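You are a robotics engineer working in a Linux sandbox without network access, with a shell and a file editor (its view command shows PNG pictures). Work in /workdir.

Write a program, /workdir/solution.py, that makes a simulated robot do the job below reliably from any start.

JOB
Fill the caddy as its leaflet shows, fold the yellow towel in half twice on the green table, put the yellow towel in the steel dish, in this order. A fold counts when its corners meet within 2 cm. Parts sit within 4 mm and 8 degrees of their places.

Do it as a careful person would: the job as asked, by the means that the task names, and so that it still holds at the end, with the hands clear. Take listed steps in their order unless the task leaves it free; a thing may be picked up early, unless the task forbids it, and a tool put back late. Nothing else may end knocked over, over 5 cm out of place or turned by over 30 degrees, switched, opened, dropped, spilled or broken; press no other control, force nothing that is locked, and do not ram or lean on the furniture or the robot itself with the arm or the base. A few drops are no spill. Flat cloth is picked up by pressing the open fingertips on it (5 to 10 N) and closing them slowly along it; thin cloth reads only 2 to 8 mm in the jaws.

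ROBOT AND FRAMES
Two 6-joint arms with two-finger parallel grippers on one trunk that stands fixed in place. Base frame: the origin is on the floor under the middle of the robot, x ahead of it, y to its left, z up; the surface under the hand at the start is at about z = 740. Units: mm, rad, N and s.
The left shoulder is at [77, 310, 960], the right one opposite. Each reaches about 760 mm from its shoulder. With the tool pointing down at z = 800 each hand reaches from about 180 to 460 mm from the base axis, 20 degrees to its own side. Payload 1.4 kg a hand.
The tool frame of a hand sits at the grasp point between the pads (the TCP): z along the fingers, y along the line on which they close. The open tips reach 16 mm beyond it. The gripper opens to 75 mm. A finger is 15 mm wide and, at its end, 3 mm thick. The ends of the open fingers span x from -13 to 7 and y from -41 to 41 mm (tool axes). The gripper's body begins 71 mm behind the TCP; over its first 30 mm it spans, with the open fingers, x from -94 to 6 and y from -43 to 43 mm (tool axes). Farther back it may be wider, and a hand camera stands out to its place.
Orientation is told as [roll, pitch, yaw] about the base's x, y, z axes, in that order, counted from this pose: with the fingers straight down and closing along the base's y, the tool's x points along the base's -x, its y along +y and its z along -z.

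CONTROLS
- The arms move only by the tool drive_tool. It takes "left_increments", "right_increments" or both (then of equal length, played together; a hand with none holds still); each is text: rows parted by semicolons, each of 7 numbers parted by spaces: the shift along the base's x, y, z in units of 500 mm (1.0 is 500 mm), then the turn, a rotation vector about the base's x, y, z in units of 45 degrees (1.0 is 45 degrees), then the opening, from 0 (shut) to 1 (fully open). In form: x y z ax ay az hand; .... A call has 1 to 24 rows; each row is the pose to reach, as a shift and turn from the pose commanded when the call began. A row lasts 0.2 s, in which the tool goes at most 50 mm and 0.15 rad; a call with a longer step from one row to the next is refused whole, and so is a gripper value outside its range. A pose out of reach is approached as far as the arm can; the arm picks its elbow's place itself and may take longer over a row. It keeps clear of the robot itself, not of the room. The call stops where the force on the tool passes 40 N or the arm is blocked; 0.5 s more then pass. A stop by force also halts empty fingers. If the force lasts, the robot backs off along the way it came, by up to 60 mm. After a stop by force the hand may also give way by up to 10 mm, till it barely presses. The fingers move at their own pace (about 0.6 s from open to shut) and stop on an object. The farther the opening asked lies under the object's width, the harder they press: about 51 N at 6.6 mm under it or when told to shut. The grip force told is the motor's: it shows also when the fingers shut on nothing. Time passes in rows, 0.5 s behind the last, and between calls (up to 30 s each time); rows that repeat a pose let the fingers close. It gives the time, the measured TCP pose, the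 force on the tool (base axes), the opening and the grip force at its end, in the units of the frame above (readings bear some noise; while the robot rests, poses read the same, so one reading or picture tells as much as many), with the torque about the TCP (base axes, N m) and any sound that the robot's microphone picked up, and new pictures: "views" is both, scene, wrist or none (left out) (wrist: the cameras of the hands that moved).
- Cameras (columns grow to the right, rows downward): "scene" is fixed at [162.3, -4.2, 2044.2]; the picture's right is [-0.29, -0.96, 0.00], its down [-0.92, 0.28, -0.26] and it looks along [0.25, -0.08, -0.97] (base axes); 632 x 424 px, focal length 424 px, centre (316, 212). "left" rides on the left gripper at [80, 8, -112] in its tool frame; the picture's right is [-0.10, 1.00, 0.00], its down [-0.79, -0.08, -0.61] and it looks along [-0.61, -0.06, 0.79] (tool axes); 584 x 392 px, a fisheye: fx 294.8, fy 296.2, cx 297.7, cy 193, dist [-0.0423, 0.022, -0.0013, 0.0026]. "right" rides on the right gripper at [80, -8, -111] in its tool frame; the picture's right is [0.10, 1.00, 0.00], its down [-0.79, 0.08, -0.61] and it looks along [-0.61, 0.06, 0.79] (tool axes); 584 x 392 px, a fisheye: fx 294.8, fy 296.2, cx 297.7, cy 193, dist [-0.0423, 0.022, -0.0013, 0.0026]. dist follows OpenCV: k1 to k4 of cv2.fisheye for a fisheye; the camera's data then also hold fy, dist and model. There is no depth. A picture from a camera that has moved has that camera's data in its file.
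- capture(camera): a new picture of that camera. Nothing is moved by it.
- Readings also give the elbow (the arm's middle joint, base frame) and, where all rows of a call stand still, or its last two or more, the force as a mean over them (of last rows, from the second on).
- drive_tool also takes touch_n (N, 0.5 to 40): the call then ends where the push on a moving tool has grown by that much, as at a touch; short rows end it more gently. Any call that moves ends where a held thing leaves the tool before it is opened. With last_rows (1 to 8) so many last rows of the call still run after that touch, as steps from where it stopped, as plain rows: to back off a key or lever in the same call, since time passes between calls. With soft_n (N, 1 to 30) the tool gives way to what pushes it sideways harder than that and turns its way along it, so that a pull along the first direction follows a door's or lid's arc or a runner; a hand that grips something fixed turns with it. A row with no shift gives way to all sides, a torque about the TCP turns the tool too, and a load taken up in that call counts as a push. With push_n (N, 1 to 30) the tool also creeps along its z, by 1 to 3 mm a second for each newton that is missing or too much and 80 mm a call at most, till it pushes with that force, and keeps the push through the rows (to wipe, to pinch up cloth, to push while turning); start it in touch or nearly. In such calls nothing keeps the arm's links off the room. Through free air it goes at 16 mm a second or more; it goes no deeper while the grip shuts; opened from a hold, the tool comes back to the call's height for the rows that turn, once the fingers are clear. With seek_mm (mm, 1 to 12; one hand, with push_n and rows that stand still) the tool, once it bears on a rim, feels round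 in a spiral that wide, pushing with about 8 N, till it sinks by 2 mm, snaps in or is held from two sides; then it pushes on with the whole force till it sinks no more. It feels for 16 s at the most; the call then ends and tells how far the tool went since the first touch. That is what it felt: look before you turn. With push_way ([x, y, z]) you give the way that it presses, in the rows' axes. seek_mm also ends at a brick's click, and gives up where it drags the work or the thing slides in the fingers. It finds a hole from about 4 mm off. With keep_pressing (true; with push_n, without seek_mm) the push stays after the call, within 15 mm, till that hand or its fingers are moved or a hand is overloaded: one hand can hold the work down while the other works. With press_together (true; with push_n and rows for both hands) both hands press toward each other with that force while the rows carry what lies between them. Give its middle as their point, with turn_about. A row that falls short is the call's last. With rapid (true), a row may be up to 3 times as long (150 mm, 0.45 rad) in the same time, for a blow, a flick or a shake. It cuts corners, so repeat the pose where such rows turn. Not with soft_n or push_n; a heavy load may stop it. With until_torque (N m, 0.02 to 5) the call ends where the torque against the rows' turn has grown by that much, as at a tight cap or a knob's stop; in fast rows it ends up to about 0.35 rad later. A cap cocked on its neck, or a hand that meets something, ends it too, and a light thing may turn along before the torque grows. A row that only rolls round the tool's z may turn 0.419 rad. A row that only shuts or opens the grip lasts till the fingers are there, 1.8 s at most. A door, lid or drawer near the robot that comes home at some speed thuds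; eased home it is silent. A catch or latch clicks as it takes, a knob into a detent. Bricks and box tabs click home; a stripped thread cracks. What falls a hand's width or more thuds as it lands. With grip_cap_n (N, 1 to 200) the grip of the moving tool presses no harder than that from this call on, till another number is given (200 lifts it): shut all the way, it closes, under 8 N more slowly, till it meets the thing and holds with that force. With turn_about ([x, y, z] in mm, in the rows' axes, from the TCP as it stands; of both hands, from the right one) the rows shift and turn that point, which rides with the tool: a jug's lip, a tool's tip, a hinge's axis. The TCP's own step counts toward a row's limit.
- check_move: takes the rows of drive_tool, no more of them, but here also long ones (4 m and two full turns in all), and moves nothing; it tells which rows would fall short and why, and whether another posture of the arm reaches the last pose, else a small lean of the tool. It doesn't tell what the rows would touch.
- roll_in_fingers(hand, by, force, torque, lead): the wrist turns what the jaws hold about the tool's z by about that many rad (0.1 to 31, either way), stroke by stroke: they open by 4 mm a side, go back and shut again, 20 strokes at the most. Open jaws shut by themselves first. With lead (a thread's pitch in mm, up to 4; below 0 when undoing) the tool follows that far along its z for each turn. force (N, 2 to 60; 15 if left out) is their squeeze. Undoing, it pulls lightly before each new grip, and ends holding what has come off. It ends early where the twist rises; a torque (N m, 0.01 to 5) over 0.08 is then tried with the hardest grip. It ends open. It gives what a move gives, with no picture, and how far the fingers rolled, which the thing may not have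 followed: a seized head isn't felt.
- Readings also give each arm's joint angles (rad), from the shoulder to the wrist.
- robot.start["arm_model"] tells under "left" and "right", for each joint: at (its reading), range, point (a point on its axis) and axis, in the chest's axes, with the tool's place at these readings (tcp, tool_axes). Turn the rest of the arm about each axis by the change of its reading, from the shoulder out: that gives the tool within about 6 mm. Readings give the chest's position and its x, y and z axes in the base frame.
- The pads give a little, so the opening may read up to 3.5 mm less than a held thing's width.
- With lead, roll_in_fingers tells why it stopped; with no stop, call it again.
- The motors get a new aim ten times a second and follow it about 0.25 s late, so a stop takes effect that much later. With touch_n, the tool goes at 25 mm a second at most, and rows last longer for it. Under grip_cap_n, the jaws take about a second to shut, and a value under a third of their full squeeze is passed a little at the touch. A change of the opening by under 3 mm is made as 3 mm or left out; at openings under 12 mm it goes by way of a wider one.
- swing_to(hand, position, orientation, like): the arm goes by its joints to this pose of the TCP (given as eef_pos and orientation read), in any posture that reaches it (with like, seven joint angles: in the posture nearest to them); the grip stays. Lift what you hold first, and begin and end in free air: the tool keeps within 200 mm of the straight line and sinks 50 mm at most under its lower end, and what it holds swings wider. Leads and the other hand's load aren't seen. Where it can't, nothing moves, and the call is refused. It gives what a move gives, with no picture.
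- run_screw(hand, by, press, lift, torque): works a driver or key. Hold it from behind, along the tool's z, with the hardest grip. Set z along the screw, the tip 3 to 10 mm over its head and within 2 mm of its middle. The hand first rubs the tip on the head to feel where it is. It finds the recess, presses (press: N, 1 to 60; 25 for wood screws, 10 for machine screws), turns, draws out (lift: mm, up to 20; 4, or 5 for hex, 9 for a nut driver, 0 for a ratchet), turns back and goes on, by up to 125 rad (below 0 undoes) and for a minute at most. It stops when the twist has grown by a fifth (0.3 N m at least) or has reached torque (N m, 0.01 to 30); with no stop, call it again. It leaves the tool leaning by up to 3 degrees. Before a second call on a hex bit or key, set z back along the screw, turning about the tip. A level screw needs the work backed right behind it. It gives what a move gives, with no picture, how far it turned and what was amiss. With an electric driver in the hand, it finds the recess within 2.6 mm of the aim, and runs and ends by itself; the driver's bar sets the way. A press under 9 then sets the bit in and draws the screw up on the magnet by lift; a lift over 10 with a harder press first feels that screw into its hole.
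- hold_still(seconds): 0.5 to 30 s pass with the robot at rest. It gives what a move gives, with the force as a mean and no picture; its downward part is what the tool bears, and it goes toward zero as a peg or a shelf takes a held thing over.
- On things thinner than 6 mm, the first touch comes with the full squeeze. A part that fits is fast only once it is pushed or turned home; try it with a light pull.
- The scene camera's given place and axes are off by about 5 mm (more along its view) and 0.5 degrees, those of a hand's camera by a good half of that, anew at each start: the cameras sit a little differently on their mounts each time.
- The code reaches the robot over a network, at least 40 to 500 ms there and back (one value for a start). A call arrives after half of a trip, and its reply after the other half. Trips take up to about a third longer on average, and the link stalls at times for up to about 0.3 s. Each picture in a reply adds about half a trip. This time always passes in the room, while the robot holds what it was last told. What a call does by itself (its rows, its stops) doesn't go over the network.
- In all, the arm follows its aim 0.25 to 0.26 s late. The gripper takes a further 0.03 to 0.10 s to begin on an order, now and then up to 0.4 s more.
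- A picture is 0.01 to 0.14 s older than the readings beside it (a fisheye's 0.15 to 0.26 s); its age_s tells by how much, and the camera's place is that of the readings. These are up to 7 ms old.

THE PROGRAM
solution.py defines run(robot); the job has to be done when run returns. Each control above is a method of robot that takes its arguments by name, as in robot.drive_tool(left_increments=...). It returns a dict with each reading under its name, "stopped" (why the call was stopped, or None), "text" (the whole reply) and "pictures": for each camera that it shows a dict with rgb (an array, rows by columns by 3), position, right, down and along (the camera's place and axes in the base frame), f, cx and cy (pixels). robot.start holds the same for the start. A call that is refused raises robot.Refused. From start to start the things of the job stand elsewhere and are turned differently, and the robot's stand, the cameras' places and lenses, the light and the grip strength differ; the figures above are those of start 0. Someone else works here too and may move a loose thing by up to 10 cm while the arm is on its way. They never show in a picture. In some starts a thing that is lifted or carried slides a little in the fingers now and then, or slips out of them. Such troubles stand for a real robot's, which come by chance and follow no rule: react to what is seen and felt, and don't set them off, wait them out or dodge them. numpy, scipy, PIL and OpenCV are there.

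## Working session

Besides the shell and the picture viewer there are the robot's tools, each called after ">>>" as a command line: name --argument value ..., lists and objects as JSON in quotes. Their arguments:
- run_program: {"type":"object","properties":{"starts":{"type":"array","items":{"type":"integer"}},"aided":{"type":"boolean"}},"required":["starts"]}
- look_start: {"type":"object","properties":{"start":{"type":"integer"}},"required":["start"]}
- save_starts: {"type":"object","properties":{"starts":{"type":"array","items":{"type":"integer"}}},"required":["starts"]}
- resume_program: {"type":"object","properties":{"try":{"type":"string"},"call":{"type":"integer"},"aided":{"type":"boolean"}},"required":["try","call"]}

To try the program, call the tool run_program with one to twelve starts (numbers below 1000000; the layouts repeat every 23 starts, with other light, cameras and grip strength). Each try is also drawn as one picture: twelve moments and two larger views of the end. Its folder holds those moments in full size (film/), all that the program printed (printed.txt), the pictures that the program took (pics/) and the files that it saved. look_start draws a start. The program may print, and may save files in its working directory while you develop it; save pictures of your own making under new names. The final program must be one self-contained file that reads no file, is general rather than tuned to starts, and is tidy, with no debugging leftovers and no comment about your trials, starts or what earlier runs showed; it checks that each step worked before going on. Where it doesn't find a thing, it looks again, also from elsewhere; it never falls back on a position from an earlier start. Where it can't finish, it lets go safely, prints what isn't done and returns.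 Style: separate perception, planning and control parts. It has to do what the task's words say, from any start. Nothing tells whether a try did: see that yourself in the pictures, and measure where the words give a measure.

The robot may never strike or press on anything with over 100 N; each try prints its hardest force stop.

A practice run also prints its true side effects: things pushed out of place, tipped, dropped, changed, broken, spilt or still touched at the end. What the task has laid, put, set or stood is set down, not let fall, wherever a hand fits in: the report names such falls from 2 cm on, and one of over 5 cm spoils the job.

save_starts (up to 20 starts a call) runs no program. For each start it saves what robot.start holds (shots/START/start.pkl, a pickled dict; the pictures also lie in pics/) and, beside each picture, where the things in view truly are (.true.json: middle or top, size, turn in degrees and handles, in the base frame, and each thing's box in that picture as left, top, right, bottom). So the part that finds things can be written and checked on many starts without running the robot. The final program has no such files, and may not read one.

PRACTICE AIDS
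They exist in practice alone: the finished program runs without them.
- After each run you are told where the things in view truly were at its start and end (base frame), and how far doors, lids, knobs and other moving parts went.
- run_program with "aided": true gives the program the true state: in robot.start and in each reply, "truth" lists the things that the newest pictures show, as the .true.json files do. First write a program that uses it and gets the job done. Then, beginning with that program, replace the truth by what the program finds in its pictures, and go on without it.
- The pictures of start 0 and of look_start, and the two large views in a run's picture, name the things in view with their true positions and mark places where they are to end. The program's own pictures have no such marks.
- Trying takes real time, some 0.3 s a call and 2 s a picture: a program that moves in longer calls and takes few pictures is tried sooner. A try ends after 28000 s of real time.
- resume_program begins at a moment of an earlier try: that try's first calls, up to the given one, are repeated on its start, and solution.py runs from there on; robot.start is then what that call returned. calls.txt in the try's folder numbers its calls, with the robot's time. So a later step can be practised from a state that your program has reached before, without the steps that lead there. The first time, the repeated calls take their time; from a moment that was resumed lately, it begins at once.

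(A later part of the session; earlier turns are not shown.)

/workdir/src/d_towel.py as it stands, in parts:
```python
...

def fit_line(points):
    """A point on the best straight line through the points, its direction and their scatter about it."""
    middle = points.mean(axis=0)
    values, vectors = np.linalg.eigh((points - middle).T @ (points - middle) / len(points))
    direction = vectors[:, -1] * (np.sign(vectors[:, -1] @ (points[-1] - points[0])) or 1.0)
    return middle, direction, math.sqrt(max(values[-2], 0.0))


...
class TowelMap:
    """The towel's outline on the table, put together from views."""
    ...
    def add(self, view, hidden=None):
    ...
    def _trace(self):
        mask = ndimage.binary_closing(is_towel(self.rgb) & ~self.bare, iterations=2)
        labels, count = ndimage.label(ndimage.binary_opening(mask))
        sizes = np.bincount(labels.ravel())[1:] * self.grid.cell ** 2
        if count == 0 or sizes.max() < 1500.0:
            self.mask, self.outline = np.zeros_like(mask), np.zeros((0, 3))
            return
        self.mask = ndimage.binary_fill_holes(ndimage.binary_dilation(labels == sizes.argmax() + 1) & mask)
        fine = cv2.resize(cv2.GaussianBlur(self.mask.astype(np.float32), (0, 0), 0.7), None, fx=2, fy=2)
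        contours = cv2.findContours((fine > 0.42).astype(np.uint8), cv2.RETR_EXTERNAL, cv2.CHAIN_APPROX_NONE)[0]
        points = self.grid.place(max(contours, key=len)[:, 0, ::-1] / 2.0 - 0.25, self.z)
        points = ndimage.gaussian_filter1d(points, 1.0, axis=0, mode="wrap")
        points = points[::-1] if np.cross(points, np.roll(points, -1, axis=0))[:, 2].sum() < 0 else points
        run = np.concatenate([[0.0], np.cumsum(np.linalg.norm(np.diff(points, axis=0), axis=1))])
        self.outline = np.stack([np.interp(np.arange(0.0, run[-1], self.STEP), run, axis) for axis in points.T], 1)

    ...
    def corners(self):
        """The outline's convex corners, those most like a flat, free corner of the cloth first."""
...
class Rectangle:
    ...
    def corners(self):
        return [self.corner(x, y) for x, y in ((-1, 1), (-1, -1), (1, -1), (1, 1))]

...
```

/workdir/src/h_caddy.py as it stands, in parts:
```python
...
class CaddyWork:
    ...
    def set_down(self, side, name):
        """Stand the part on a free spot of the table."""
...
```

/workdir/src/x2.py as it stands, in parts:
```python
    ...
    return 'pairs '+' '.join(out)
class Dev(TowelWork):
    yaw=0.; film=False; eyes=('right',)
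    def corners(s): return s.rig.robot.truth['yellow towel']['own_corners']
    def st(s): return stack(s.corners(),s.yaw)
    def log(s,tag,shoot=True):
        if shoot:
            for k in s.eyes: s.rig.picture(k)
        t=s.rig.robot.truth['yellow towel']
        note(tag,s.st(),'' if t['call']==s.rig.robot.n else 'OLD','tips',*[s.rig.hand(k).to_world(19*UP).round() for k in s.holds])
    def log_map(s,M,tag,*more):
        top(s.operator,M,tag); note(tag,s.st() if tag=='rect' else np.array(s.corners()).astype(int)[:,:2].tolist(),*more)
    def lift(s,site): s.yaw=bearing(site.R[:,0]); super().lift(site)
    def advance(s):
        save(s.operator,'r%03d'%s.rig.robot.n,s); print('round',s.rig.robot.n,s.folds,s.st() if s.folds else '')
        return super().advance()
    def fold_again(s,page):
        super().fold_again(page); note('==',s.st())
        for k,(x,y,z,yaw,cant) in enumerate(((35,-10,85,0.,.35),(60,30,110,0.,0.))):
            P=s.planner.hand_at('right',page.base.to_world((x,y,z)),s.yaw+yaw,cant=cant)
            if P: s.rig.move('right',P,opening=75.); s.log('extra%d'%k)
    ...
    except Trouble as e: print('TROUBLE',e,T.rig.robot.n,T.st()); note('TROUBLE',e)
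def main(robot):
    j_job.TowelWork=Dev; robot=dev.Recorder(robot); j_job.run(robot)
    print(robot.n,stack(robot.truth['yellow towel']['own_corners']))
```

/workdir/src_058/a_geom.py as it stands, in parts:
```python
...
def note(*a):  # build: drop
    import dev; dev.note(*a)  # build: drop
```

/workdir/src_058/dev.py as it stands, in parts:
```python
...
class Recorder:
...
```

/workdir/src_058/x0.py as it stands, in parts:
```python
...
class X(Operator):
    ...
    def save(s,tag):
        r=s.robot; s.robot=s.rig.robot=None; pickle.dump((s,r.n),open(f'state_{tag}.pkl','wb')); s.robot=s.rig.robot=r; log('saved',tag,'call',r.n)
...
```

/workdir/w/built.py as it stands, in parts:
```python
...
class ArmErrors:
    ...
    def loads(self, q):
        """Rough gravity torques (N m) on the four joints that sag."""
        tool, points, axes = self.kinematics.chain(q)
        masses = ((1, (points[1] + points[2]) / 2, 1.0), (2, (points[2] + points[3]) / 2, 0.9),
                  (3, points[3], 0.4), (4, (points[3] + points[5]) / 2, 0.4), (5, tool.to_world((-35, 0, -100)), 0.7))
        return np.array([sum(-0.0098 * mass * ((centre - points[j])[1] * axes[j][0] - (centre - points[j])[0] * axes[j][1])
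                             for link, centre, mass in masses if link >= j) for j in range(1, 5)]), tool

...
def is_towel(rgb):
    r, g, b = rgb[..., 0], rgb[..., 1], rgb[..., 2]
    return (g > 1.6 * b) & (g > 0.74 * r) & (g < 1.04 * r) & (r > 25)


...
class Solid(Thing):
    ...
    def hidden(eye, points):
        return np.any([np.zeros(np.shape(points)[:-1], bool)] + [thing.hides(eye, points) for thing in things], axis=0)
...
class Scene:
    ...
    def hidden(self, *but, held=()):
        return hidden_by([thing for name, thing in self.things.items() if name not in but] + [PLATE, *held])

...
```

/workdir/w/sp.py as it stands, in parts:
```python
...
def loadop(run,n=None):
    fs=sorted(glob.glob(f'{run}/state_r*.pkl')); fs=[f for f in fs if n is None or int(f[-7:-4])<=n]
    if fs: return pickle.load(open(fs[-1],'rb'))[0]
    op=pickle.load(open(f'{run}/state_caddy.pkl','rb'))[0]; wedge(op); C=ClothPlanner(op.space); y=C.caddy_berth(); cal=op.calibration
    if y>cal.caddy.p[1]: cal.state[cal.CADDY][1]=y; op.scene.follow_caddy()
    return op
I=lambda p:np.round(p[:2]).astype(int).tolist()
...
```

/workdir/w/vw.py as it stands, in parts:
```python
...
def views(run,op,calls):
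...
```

```bash
cd /workdir; python - <<'E'
import sys; sys.path.insert(0,'w'); from sub import sub
sub('d_towel.py','''def fit_line(points):''','''def is_sheen(rgb):
    """The towel's paler colour where it is seen at a flat angle."""
    r, g, b = rgb[..., 0], rgb[..., 1], rgb[..., 2]
    return (r > 1.48 * b) & (r > 1.07 * g) & (r < 1.22 * g) & (r > 25)


def fit_line(points):''',
'ndimage.binary_closing(is_towel(self.rgb) & ~self.bare','ndimage.binary_closing((is_towel(self.rgb) | is_sheen(self.rgb)) & ~self.bare')
E
(python w/sp.py '022*' 3 > /tmp/o3.txt 2>&1 &
cat > /tmp/t.py <<'E'
import sys,os; sys.path.insert(0,'/workdir/w'); os.chdir('/tmp/rp')
from sp import *; from vw import views
op=loadop('/workdir/runs/022_start51'); ims=[]
for n,v,c in views('022_start51',op,(238,245,)):
    pt=np.array([430.,-370,743]); P=TowelMap(pt,130.,1.); P.add(v,op.scene.hidden('towel'))
    print(n,[(I(k.point),round(k.flaw,1)) for k in P.corners()])
E
python /tmp/t.py 2>&1 | grep -v Warn; wait); diff <(sed 's/ [0-9]*s$//' /tmp/o2.txt) <(sed 's/ [0-9]*s$//' /tmp/o3.txt) | grep '^>' | cut -c1-170
```

```text
238 [([428, -375], 1.2), ([335, -279], 5.0), ([332, -256], 5.5)]
245 [([426, -378], 1.5), ([328, -260], 3.5), ([365, -242], 4.5), ([365, -242], 4.6), ([516, -242], 32.4)]
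> start46 186 area 0.34 hems [] drag right [493, -355]->[688, -376] n4
> start46 210 area 0.63 hems [([449, -395], [721, -380], 'lr')] drag right [449, -395]->[508, 58] n12
> start46 231 area 0.54 hems [] drag right [302, -220]->[436, -356] n4
> start47 176 area 0.32 hems [] haul right
> start47 216 area 0.54 hems [] drag right [499, 25]->[400, 204] n4
> start48 252 area 0.70 hems [([461, -258], [730, -297], 'l')] drag right [461, -258]->[470, 110] n10
> start48 274 area 0.56 hems [([322, 86], [381, -170], 'lr')] tug right [381, -170]->[396, -161] n1
> start49 198 area 0.36 hems [] drag right [346, -473]->[549, -504] n4
> start49 222 area 0.56 hems [([309, -506], [578, -508], 'lr')] drag right [309, -506]->[406, 3] n12
> start49 245 area 0.57 hems [] pair [315, -1] y0.5 [488, -283] y1.3 site ([290, -190], 310.0)
> start50 183 area 0.37 hems [] drag right [448, -329]->[644, -367] n4
> start50 208 area 0.61 hems [([405, -375], [666, -411], 'lr'), ([666, -411], [616, -147], 'l')] drag right [405, -375]->[469, 52] n11
> start50 231 area 0.57 hems [([318, 51], [272, -219], 'lr'), ([272, -219], [494, -252], 'l')] tug right [272, -219]->[292, -207] n1
> start51 235 area 0.34 hems [] drag right [473, -97]->[292, -31] n4
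> start51 242 area 0.34 hems [] drag right [474, -98]->[293, -32] n4
> start51 248 area 0.34 hems [] drag right [473, -97]->[291, -32] n4
> start52 184 area 0.31 hems [] drag right [433, -240]->[632, -263] n4
> start52 208 area 0.64 hems [([401, -292], [674, -289], 'lr')] drag right [401, -292]->[415, 55] n10
> start52 230 area 0.58 hems [] drag left [619, 21]->[544, 236] n5
> start53 177 area 0.38 hems [] drag right [488, -362]->[691, -369] n4
> start53 199 area 0.62 hems [([420, -337], [641, -483], 'r')] drag right [641, -483]->[434, -235] n10
> start53 221 area 0.44 hems [] drag right [310, -227]->[263, -428] n4
> start54 186 area 0.37 hems [] drag right [411, -239]->[609, -282] n4
> start54 207 area 0.63 hems [([366, -261], [617, -328], 'lr')] drag right [366, -261]->[414, 55] n9
> start54 228 area 0.55 hems [([327, 76], [333, -169], 'lr')] tug left [327, 76]->[343, 90] n1
> start55 207 area 0.36 hems [] drag right [485, -358]->[680, -320] n4
> start56 210 area 0.60 hems [([405, -342], [675, -328], 'lr')] drag right [405, -342]->[415, 55] n10
> start57 199 area 0.37 hems [] drag right [444, -250]->[661, -289] n5
```

```bash
cd /workdir; python - <<'E'
import sys; sys.path.insert(0,'w'); from sub import sub
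sub('x2.py','''        save(s.operator,'r%03d'%s.rig.robot.n,s); print('round',s.rig.robot.n,s.folds,s.st() if s.folds else '')
''','''        if s.rig.robot.n>CAP[0]+(60 if s.folds==2 else 0) and not s.stowed: raise Capped()
        save(s.operator,'r%03d'%s.rig.robot.n,s); print('round',s.rig.robot.n,s.folds,s.st() if s.folds else '')
''',
'class Dev(TowelWork):','CAP=[560]\nclass Capped(Exception): pass\nclass Dev(TowelWork):',
'''    j_job.TowelWork=Dev; robot=dev.Recorder(robot); j_job.run(robot)
''','''    j_job.TowelWork=Dev; j_job.CaddyWork=DevCaddy; robot=dev.Recorder(robot)
    try: j_job.run(robot)
    except Capped: print('CAPPED')
    except Exception: print(traceback.format_exc()[-900:]); note(traceback.format_exc())
''',
'def main(robot):','''class DevCaddy(CaddyWork):
    def fill(s):
        try: super().fill()
        except Trouble as e:
            print('CADDY FAILED',e); note('CADDY FAILED',e); save(s.operator,'failed')
            for side,load in s.operator.loads.items():
                if load: s.set_down(side,load.name)
        save(s.operator,'caddy')
def main(robot):''')
E
cat > solution.py <<'E'
import sys; sys.path.insert(0,'/workdir/src_062')
from x2 import *
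def run(robot): main(robot)
E
cat src/h_caddy.py
```

```text
from g_moves import *  # build: drop

# ======================================================================================
# Control: filling the caddy
# ======================================================================================
HOVER = 12.0


def rocked(hand, pivot, heights, angles):
    """Poses that lift the hand by these heights while it rocks round a point by these angles.

    The rocking keeps every joint sliding, so that friction does not hold the hand off its line.
    """
    about = Pose(pivot, np.eye(3))
    return [Pose(pivot + height * UP, rot(angle * heading(1.3 * k))) @ about.inverse() @ hand
            for k, (height, angle) in enumerate(zip(heights, angles))]


class CaddyWork:
    """Puts the parts into the caddy one by one, watching each from the pick to its seat."""

    def __init__(self, operator):
        self.operator, self.rig, self.scene, self.space = operator, operator.rig, operator.scene, operator.space
        self.planner = TransferPlanner(self.space)

    def foot(self, side):
        return (self.rig.hand(side) @ self.operator.loads[side].grip).p

    def holds(self, side, name):
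        return abs(self.rig.arms[side].width - grip_width(name) + 2.0) < (9.0 if name == "brush" else 5.0)

    def locate(self, name, surveys):
        """Look for a part that is not where it was: round its last place first, then all over the table."""
        scene, last = self.scene, self.scene.things.get(name)
        if last is not None:
            points = last.pose.p + Grid((-90.0, -90.0), (90.0, 90.0), 90.0).points(0.0).reshape(-1, 3)
            views = []
            for side in sorted(SIDES, key=lambda side: np.linalg.norm(self.rig.kinematics[side].base - last.pose.p)):
                try:
                    self.operator.park(other(side))
                    views.append(self.operator.view(side, points, (260.0, 330.0)))
                except Trouble:
                    continue
                if scene.find_part(name, views, scene.free_feet(views, last.pose.p, 170.0)):
                    return
        for _ in range(surveys):
            self.operator.survey()
            if name not in scene.lost:
                return

    def pick(self, side, name, stop):
        rig, scene, planned = self.rig, self.scene, self.scene.things[name]
        self.operator.park(other(side))
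        self.operator.go(side, stop.above, stop.opening)
        view = self.operator.look(side)
        part, share = fit_part([view], scene.things[name], on_level(4.0, 1.0, 0.005), scene.hidden(name, "towel"))
        note('sight', name, share, part.pose.p, planned.pose.p, view.shows_caddy)
        if share < 0.4:
            scene.lost.add(name)
            raise Trouble(f"the {name} is not where it was")
        scene.things[name] = part
        above, goal = (view.slack @ pose.shifted(part.pose.p - planned.pose.p) for pose in (stop.above, stop.pose))
        if np.linalg.norm(part.pose.p - planned.pose.p) > 8.0 or scene.lost or self.space.clearance(
                side, view.slack.inverse() @ goal, stop.opening, ignore=(name, "towel", "bowl", "arm")) < 0.5:
            raise Trouble(f"things have been moved near the {name}")
        if np.linalg.norm((above.p - rig.hand(side).p)[:2]) > 3.0:
            rig.move(side, above)
        steps = straight(above, goal, 14.0)
        rig.play(side, steps[:-1] + rocked(goal, goal.p, np.linspace(4.0, 0.0, 7), np.linspace(0.03, 0.0, 7)))
        miss = goal.twist_to(rig.hand(side))[:3]
        if np.linalg.norm(miss) > 5.0:
            scene.lost.add(name)
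            raise Trouble(f"the fingers have not got round the {name}")
        rig.drive({}, {side: [grip_width(name) + 3.0, grip_width(name) - 3.0, 0.0, 0.0]})
        note('gripped', name, rig.arms[side].width, miss)
        if not self.holds(side, name):
            rig.grip({side: stop.opening}, 2)
            scene.lost.add(name)
            raise Trouble(f"the fingers have missed the {name}")
        grip = rig.hand(side).inverse() @ view.slack @ scene.things.pop(name).pose
        self.operator.loads[side] = Load(name, grip.shifted((0.0, -grip.to_world(GRIPS[name][1] * UP)[1], 0.0)))
        self.measure_grip(side, self.operator.look(side), 0.3)

    def measure_grip(self, side, view, slide=0.6):
        """Measure how the part sits in the fingers, in which it may have slid."""
        load = self.operator.loads[side]
        part = load.solid(view.tool)
        lever = np.eye(6)
        lever[:3, 3:] = -skew(part.pose.p - view.tool.to_world((0.0, 0.0, 8.0)))
        axes = np.kron(np.eye(2), np.column_stack([np.cross(view.tool.R[:, 1], UP), view.tool.R[:, 1], UP]))
        fits = []
        for scale, handicap in ((1.0, 0.0), (3.0, 0.06), (8.0, 0.1)):
            spread = np.diag(np.square([1.2 * scale, 0.8, slide * scale, 0.008, 0.018 * scale, 1e-4]))
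            fitted, share = fit_part([view], part, lever @ axes @ spread @ axes.T @ lever.T, hidden_by([]),
                                     (3.0 * scale, 1.5 * scale + 2.0, 3.0, 2.0))
            note('  grip', scale, share, axes.T @ part.pose.twist_to(fitted.pose) * [1, 1, 1, 57, 57, 57], view.shows_caddy)
            fits.append((share - handicap, fitted))
            if share > 0.8 and scale == 1.0:
                break
        share, fitted = max(fits, key=lambda fit: fit[0])
        if share > 0.3:
            load.grip = view.tool.inverse() @ fitted.pose

    def upright(self, side, foot):
        """The hand's pose, turned as it is now, that holds its part upright with the foot at this point."""
        grip = self.operator.loads[side].grip
        part = self.rig.hand(side) @ grip
        return Pose(foot, rot(np.cross(part.R[:, 2], UP)) @ part.R) @ grip.inverse()

    def check_load(self, side):
        """Make sure that the part is still in the fingers."""
        load = self.operator.loads[side]
        if not self.holds(side, load.name):
            self.scene.things[load.name] = Solid.standing(load.shape, self.foot(side))
            self.scene.lost.add(load.name)
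            self.operator.loads[side] = None
            raise Trouble(f"the {load.name} has slipped out of the fingers")

    def enter(self, side, name, mouth, depth, offset):
        """Lower the part by sight through the mouth of its seat and `depth` farther; tells whether it went in."""
        rig = self.rig
        view = self.operator.look(side, expect_caddy=True)
        self.check_load(side)
        self.measure_grip(side, view)
        middle = view.slack.to_world(at_height(self.scene.seat(name).p, mouth)) + offset
        note('hover', name, self.foot(side) - middle, view.shows_caddy)
        if view.shows_caddy is False:
            self.scene.lost.add("caddy")
        if view.shows_caddy is False or np.linalg.norm((self.foot(side) - middle)[:2]) > 14.0:
            raise Trouble(f"the {name} is not over its seat")
        goal = self.upright(side, middle)
        heights = [HOVER - 2.0, 7.0, *np.linspace(5.0, -3.0, 14), -4.5, -6.0, -min(depth, 7.0) - 1.0]
        rig.play(side, rocked(goal, middle, heights, [0.02, *np.linspace(0.045, 0.0, 16), 0.0, 0.0]))
        self.scene.calibration.loosen_caddy(1.0)
        sunk = middle[2] - self.foot(side)[2]
        note('enter', name, self.foot(side) - middle, rig.arms[side].force)
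        if depth > 7.0 and sunk > 3.0:
            heights = np.linspace(-8.0, -depth - (name != "soap"), 4 + int(depth / 8))
            rig.play(side, rocked(goal, middle, [*heights, heights[-1]], np.linspace(0.02, 0.0, len(heights) + 1)))
            sunk = middle[2] - self.foot(side)[2]
            note('down', name, self.foot(side) - middle, rig.arms[side].force)
        if sunk > depth - (2.5 if depth < 7.0 else 5.0):
            return True
        rig.play(side, rocked(goal, middle, np.linspace(-sunk, HOVER, 7), np.linspace(0.02, 0.0, 7)))
        return False

    def release(self, side, stop, place):
        """Open the fingers with the arm at ease, go up, and see that the part is at its place."""
        rig, scene, name = self.rig, self.scene, self.operator.loads[side].name
        hand = rig.hand(side)
        rig.play(side, [hand] * 3, [stop.opening])
        if stop.shortfall:
            # The soap has left the fingers; narrowed, they cannot take the bowl along from within.
            rig.grip({side: stop.opening - 12.0}, 2)
        self.operator.loads[side] = None
        scene.things[name] = Solid(SHAPES[name], place)
        above = hand.shifted(stop.above.p - stop.pose.p)
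        rig.play(side, straight(hand, above, 12.0) + [above])
        return self.operator.look(side)

    def check_seat(self, name, view, again=True):
        """Whether the view shows the part in its seat; if not, the scene takes it as loose."""
        scene, seated = self.scene, Solid(SHAPES[name], self.scene.seat(name))
        if name == "soap" and scene.shows_soap_in_bowl(view):
            return True
        hidden = scene.hidden(name, "towel", *(("bowl",) if name == "lid" else ()))
        tight = fit_part([view], seated, on_level(1.0, 1.0, 0.02), hidden, (4.0, 2.5, 2.0))
        loose = fit_part([view], seated, on_level(5.0, 8.0, 0.1), hidden, (16.0, 8.0, 4.0, 2.5, 2.0))
        part, share = loose if loose[1] > tight[1] + 0.15 else tight
        miss = np.subtract(*(solid.pose.to_world(solid.shape.height / 2 * UP) for solid in (part, seated)))
        note('seated', name, tight[1], loose[1], miss, tilt_of(part.pose) * 57, view.shows_caddy)
        if share > 0.35 and math.hypot(*miss[:2], max(miss[2], 0.0)) < 3.5 and tilt_of(part.pose) < 0.1:
            return True
        if again:
            points = seated.pose.to_world([(x, y, 20.0) for x in (-50.0, 50.0) for y in (-50.0, 50.0)])
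            return self.check_seat(name, self.operator.view(view.side, points, (220.0, 270.0), expect_caddy=True), False)
        del scene.seated[name]
        scene.things[name] = part
        if share <= 0.35:
            scene.lost.add(name)
        return False

    def put(self, side, name):
        scene, load = self.scene, self.operator.loads[side]
        stop = self.planner.place(side, name, load.grip)
        if stop is None:
            self.set_down(side, name)
            raise Trouble(f"the {name} has to be taken anew")
        seat = scene.seat(name).p[2] + stop.shortfall
        mouth = CADDY_TOP if SEATS[name][0] == name else scene.seat("bowl").p[2] + SHAPES["bowl"].height
        lift = 25.0 if self.foot(side)[2] < CADDY_TOP + 5.0 else 0.0
        note('place', name, stop.shortfall, stop.opening, stop.merit)
        try:
            self.operator.go(side, stop.pose.shifted((mouth + HOVER - seat) * UP), lift=lift)
        finally:
            self.check_load(side)
        offsets = [np.zeros(3)] * 2 + [1.8 * heading(k * math.pi / 2) for k in (0, 2, 1, 3)]
        if not any(self.enter(side, name, mouth, mouth - seat, offset) for offset in offsets):
            self.set_down(side, name)
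            raise Trouble(f"the {name} does not go into its seat")
        scene.seated[name] = seat_in_caddy(name)
        if not self.check_seat(name, self.release(side, stop, scene.seat(name))):
            raise Trouble(f"the {name} does not sit in its seat")

    def set_down(self, side, name):
        """Stand the part on a free spot of the table."""
        load = self.operator.loads[side]
        stop = self.planner.set_down(side, name, load.grip)
        if stop is None:
            raise Trouble(f"there is no place for the {name}")
        self.operator.go(side, stop.pose.shifted(HOVER * UP), lift=20.0 if self.foot(side)[2] < CADDY_TOP else 0.0)
        self.check_load(side)
        view = self.operator.look(side)
        self.measure_grip(side, view)
        spot = view.slack.to_world((stop.pose @ load.grip).p)
        spot[2] = view.slack.to_world(at_height(spot, TABLE_Z))[2]
        goal = self.upright(side, spot)
        self.rig.play(side, rocked(goal, spot, np.linspace(HOVER - 3.0, -2.0, 8), np.linspace(0.02, 0.0, 8)))
        self.release(side, stop, Pose(at_height(self.foot(side), TABLE_Z), np.eye(3)))

    def pull_caddy(self, side, hand, shift):
        """Take the empty caddy by the wall at its end and slide it along the table."""
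        rig, calibration = self.rig, self.scene.calibration
        planned = calibration.caddy
        self.operator.park(other(side))
        self.operator.go(side, hand.shifted(30.0 * UP), 42.0)
        view = self.operator.look(side, expect_caddy=True)
        hand = view.slack @ calibration.caddy @ planned.inverse() @ hand
        if np.linalg.norm((hand.p - rig.hand(side).p)[:2]) > 12.0:
            raise Trouble("the caddy has been moved")
        rig.play(side, rocked(hand, hand.p, np.linspace(26.0, 0.0, 9), np.linspace(0.03, 0.0, 9)))
        rig.grip({side: 0.0}, 4)
        start = rig.hand(side).p
        note('pull', shift, rig.arms[side].width, hand.twist_to(rig.hand(side))[:3])
        if 14.0 < rig.arms[side].width < 27.0:
            rig.move(side, hand.shifted(shift + 1.5 * UP), step=6.0, rest=2)
            calibration.state[calibration.CADDY][:2] += (rig.hand(side).p - start)[:2]
        calibration.loosen_caddy(6.0)
        rig.play(side, [rig.hand(side)] * 3, [42.0])
        self.operator.rise(side, 50.0)
        self.operator.look(side, expect_caddy=True)
        note('pulled', calibration.state[calibration.CADDY])

    def make_room(self):
        """Slide the caddy out from under the robot's plate, if its holes lie too near that."""
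        for _ in range(3):
            pull = self.planner.caddy_pull()
            if pull is None:
                return
            try:
                self.pull_caddy(*pull)
            except Trouble as trouble:
                print(f"Trying again: {trouble}.")

    def push_caddy(self, side, first, last):
        """Slide the filled caddy along the table with the open fingers, and find it at its new place."""
        rig, calibration = self.rig, self.scene.calibration
        planned = calibration.caddy
        self.operator.park(other(side))
        self.operator.go(side, first.shifted(50.0 * UP), FULL_OPENING, ignore=("towel",))
        view = self.operator.look(side, expect_caddy=True)
        note('push', side, first.p, last.p, view.shows_caddy, calibration.caddy.p - planned.p)
        if np.linalg.norm(calibration.caddy.p - planned.p) > 8.0:
            raise Trouble("the caddy has been moved")
        rig.move(side, first, step=15.0)
        way = unit(last.p - first.p)
        rig.move(side, first.shifted(16.0 * way), step=6.0, rest=0)
        rig.move(side, last, step=11.0)
        rig.settle({side: last}, 4.0, 2)
        hand = rig.hand(side)
        moved = hand @ first.shifted(12.0 * way).inverse() @ planned
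        calibration.state[calibration.CADDY] = (*moved.p[:2], bearing(moved.R[:, 0]))
        calibration.loosen_caddy(8.0)
        self.scene.follow_caddy()
        back = hand.shifted(-14.0 * way)
        rig.move(side, back, back.shifted(50.0 * UP), step=12.0)
        self.scene.lost.add("caddy")
        self.find_lost()
        note('pushed', moved.p, calibration.state[calibration.CADDY])

    def slide_to(self, y):
        """Slide the filled caddy sideways till its middle is at this y; tells whether it got there."""
        for _ in range(5):
            if abs(self.scene.calibration.caddy.p[1] - y) < 15.0:
                return True
            push = self.planner.caddy_push(y)
            if push is None:
                break
            try:
                self.push_caddy(*push)
            except Trouble as trouble:
                print(f"Trying again: {trouble}.")
        return False

    def find_lost(self, wanted=None):
        """Look for the things that have gone from their places, and for the wanted part hardest."""
        if "caddy" in self.scene.lost:
            self.scene.lost.discard("caddy")
            side = next((side for side in SIDES if self.operator.loads[side]), "left")
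            points = self.scene.calibration.caddy.to_world([(x, y, 0.0) for x in (-130, 0, 130) for y in (-80, 80)])
            self.operator.park(other(side))
            self.operator.view(side, points, (300.0, 350.0), expect_caddy=True)
        if any(self.operator.loads.values()):
            return
        if wanted is not None and wanted not in self.scene.things:
            self.scene.lost.add(wanted)
        for name in sorted(self.scene.lost):
            if name in self.scene.lost:
                self.locate(name, 2 if name == wanted else 1)
        missing, self.scene.lost = self.scene.lost, set()
        if wanted in missing:
            raise Trouble(f"the {wanted} cannot be found")

    def install(self, name):
        """Bring the part into its seat."""
        failed = []
        for _ in range(7):
            side = next((side for side in SIDES if self.operator.loads[side]), None)
            try:
                self.find_lost(name)
                if side is None:
                    transfer = self.planner.transfer(name, failed)
                    if transfer is None:
                        self.scene.lost.add(name)
                        raise Trouble(f"no hand can take the {name}")
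                    side = transfer.side
                    note('==', name, side, round(math.degrees(math.acos(-transfer.pick.pose.R[2, 2]))), self.rig.reply['t'])
                    self.pick(side, name, transfer.pick)
                self.put(side, name)
                return
            except Trouble as trouble:
                note('TROUBLE', trouble)
                print(f"Trying again: {trouble}.")
                if side is not None:
                    failed.append(side)
                    self.operator.rise(side, 40.0)
        raise Trouble(f"the {name} does not get into the caddy")

    def fill(self):
        self.make_room()
        for name in SEATS:
            self.install(name)
```

```bash
cd /workdir; rm -rf src_062; cp -r src src_062; python -c "
import sys; sys.path.insert(0,'/workdir/src_062'); import x2; print('ok')"
```

```text
ok
```

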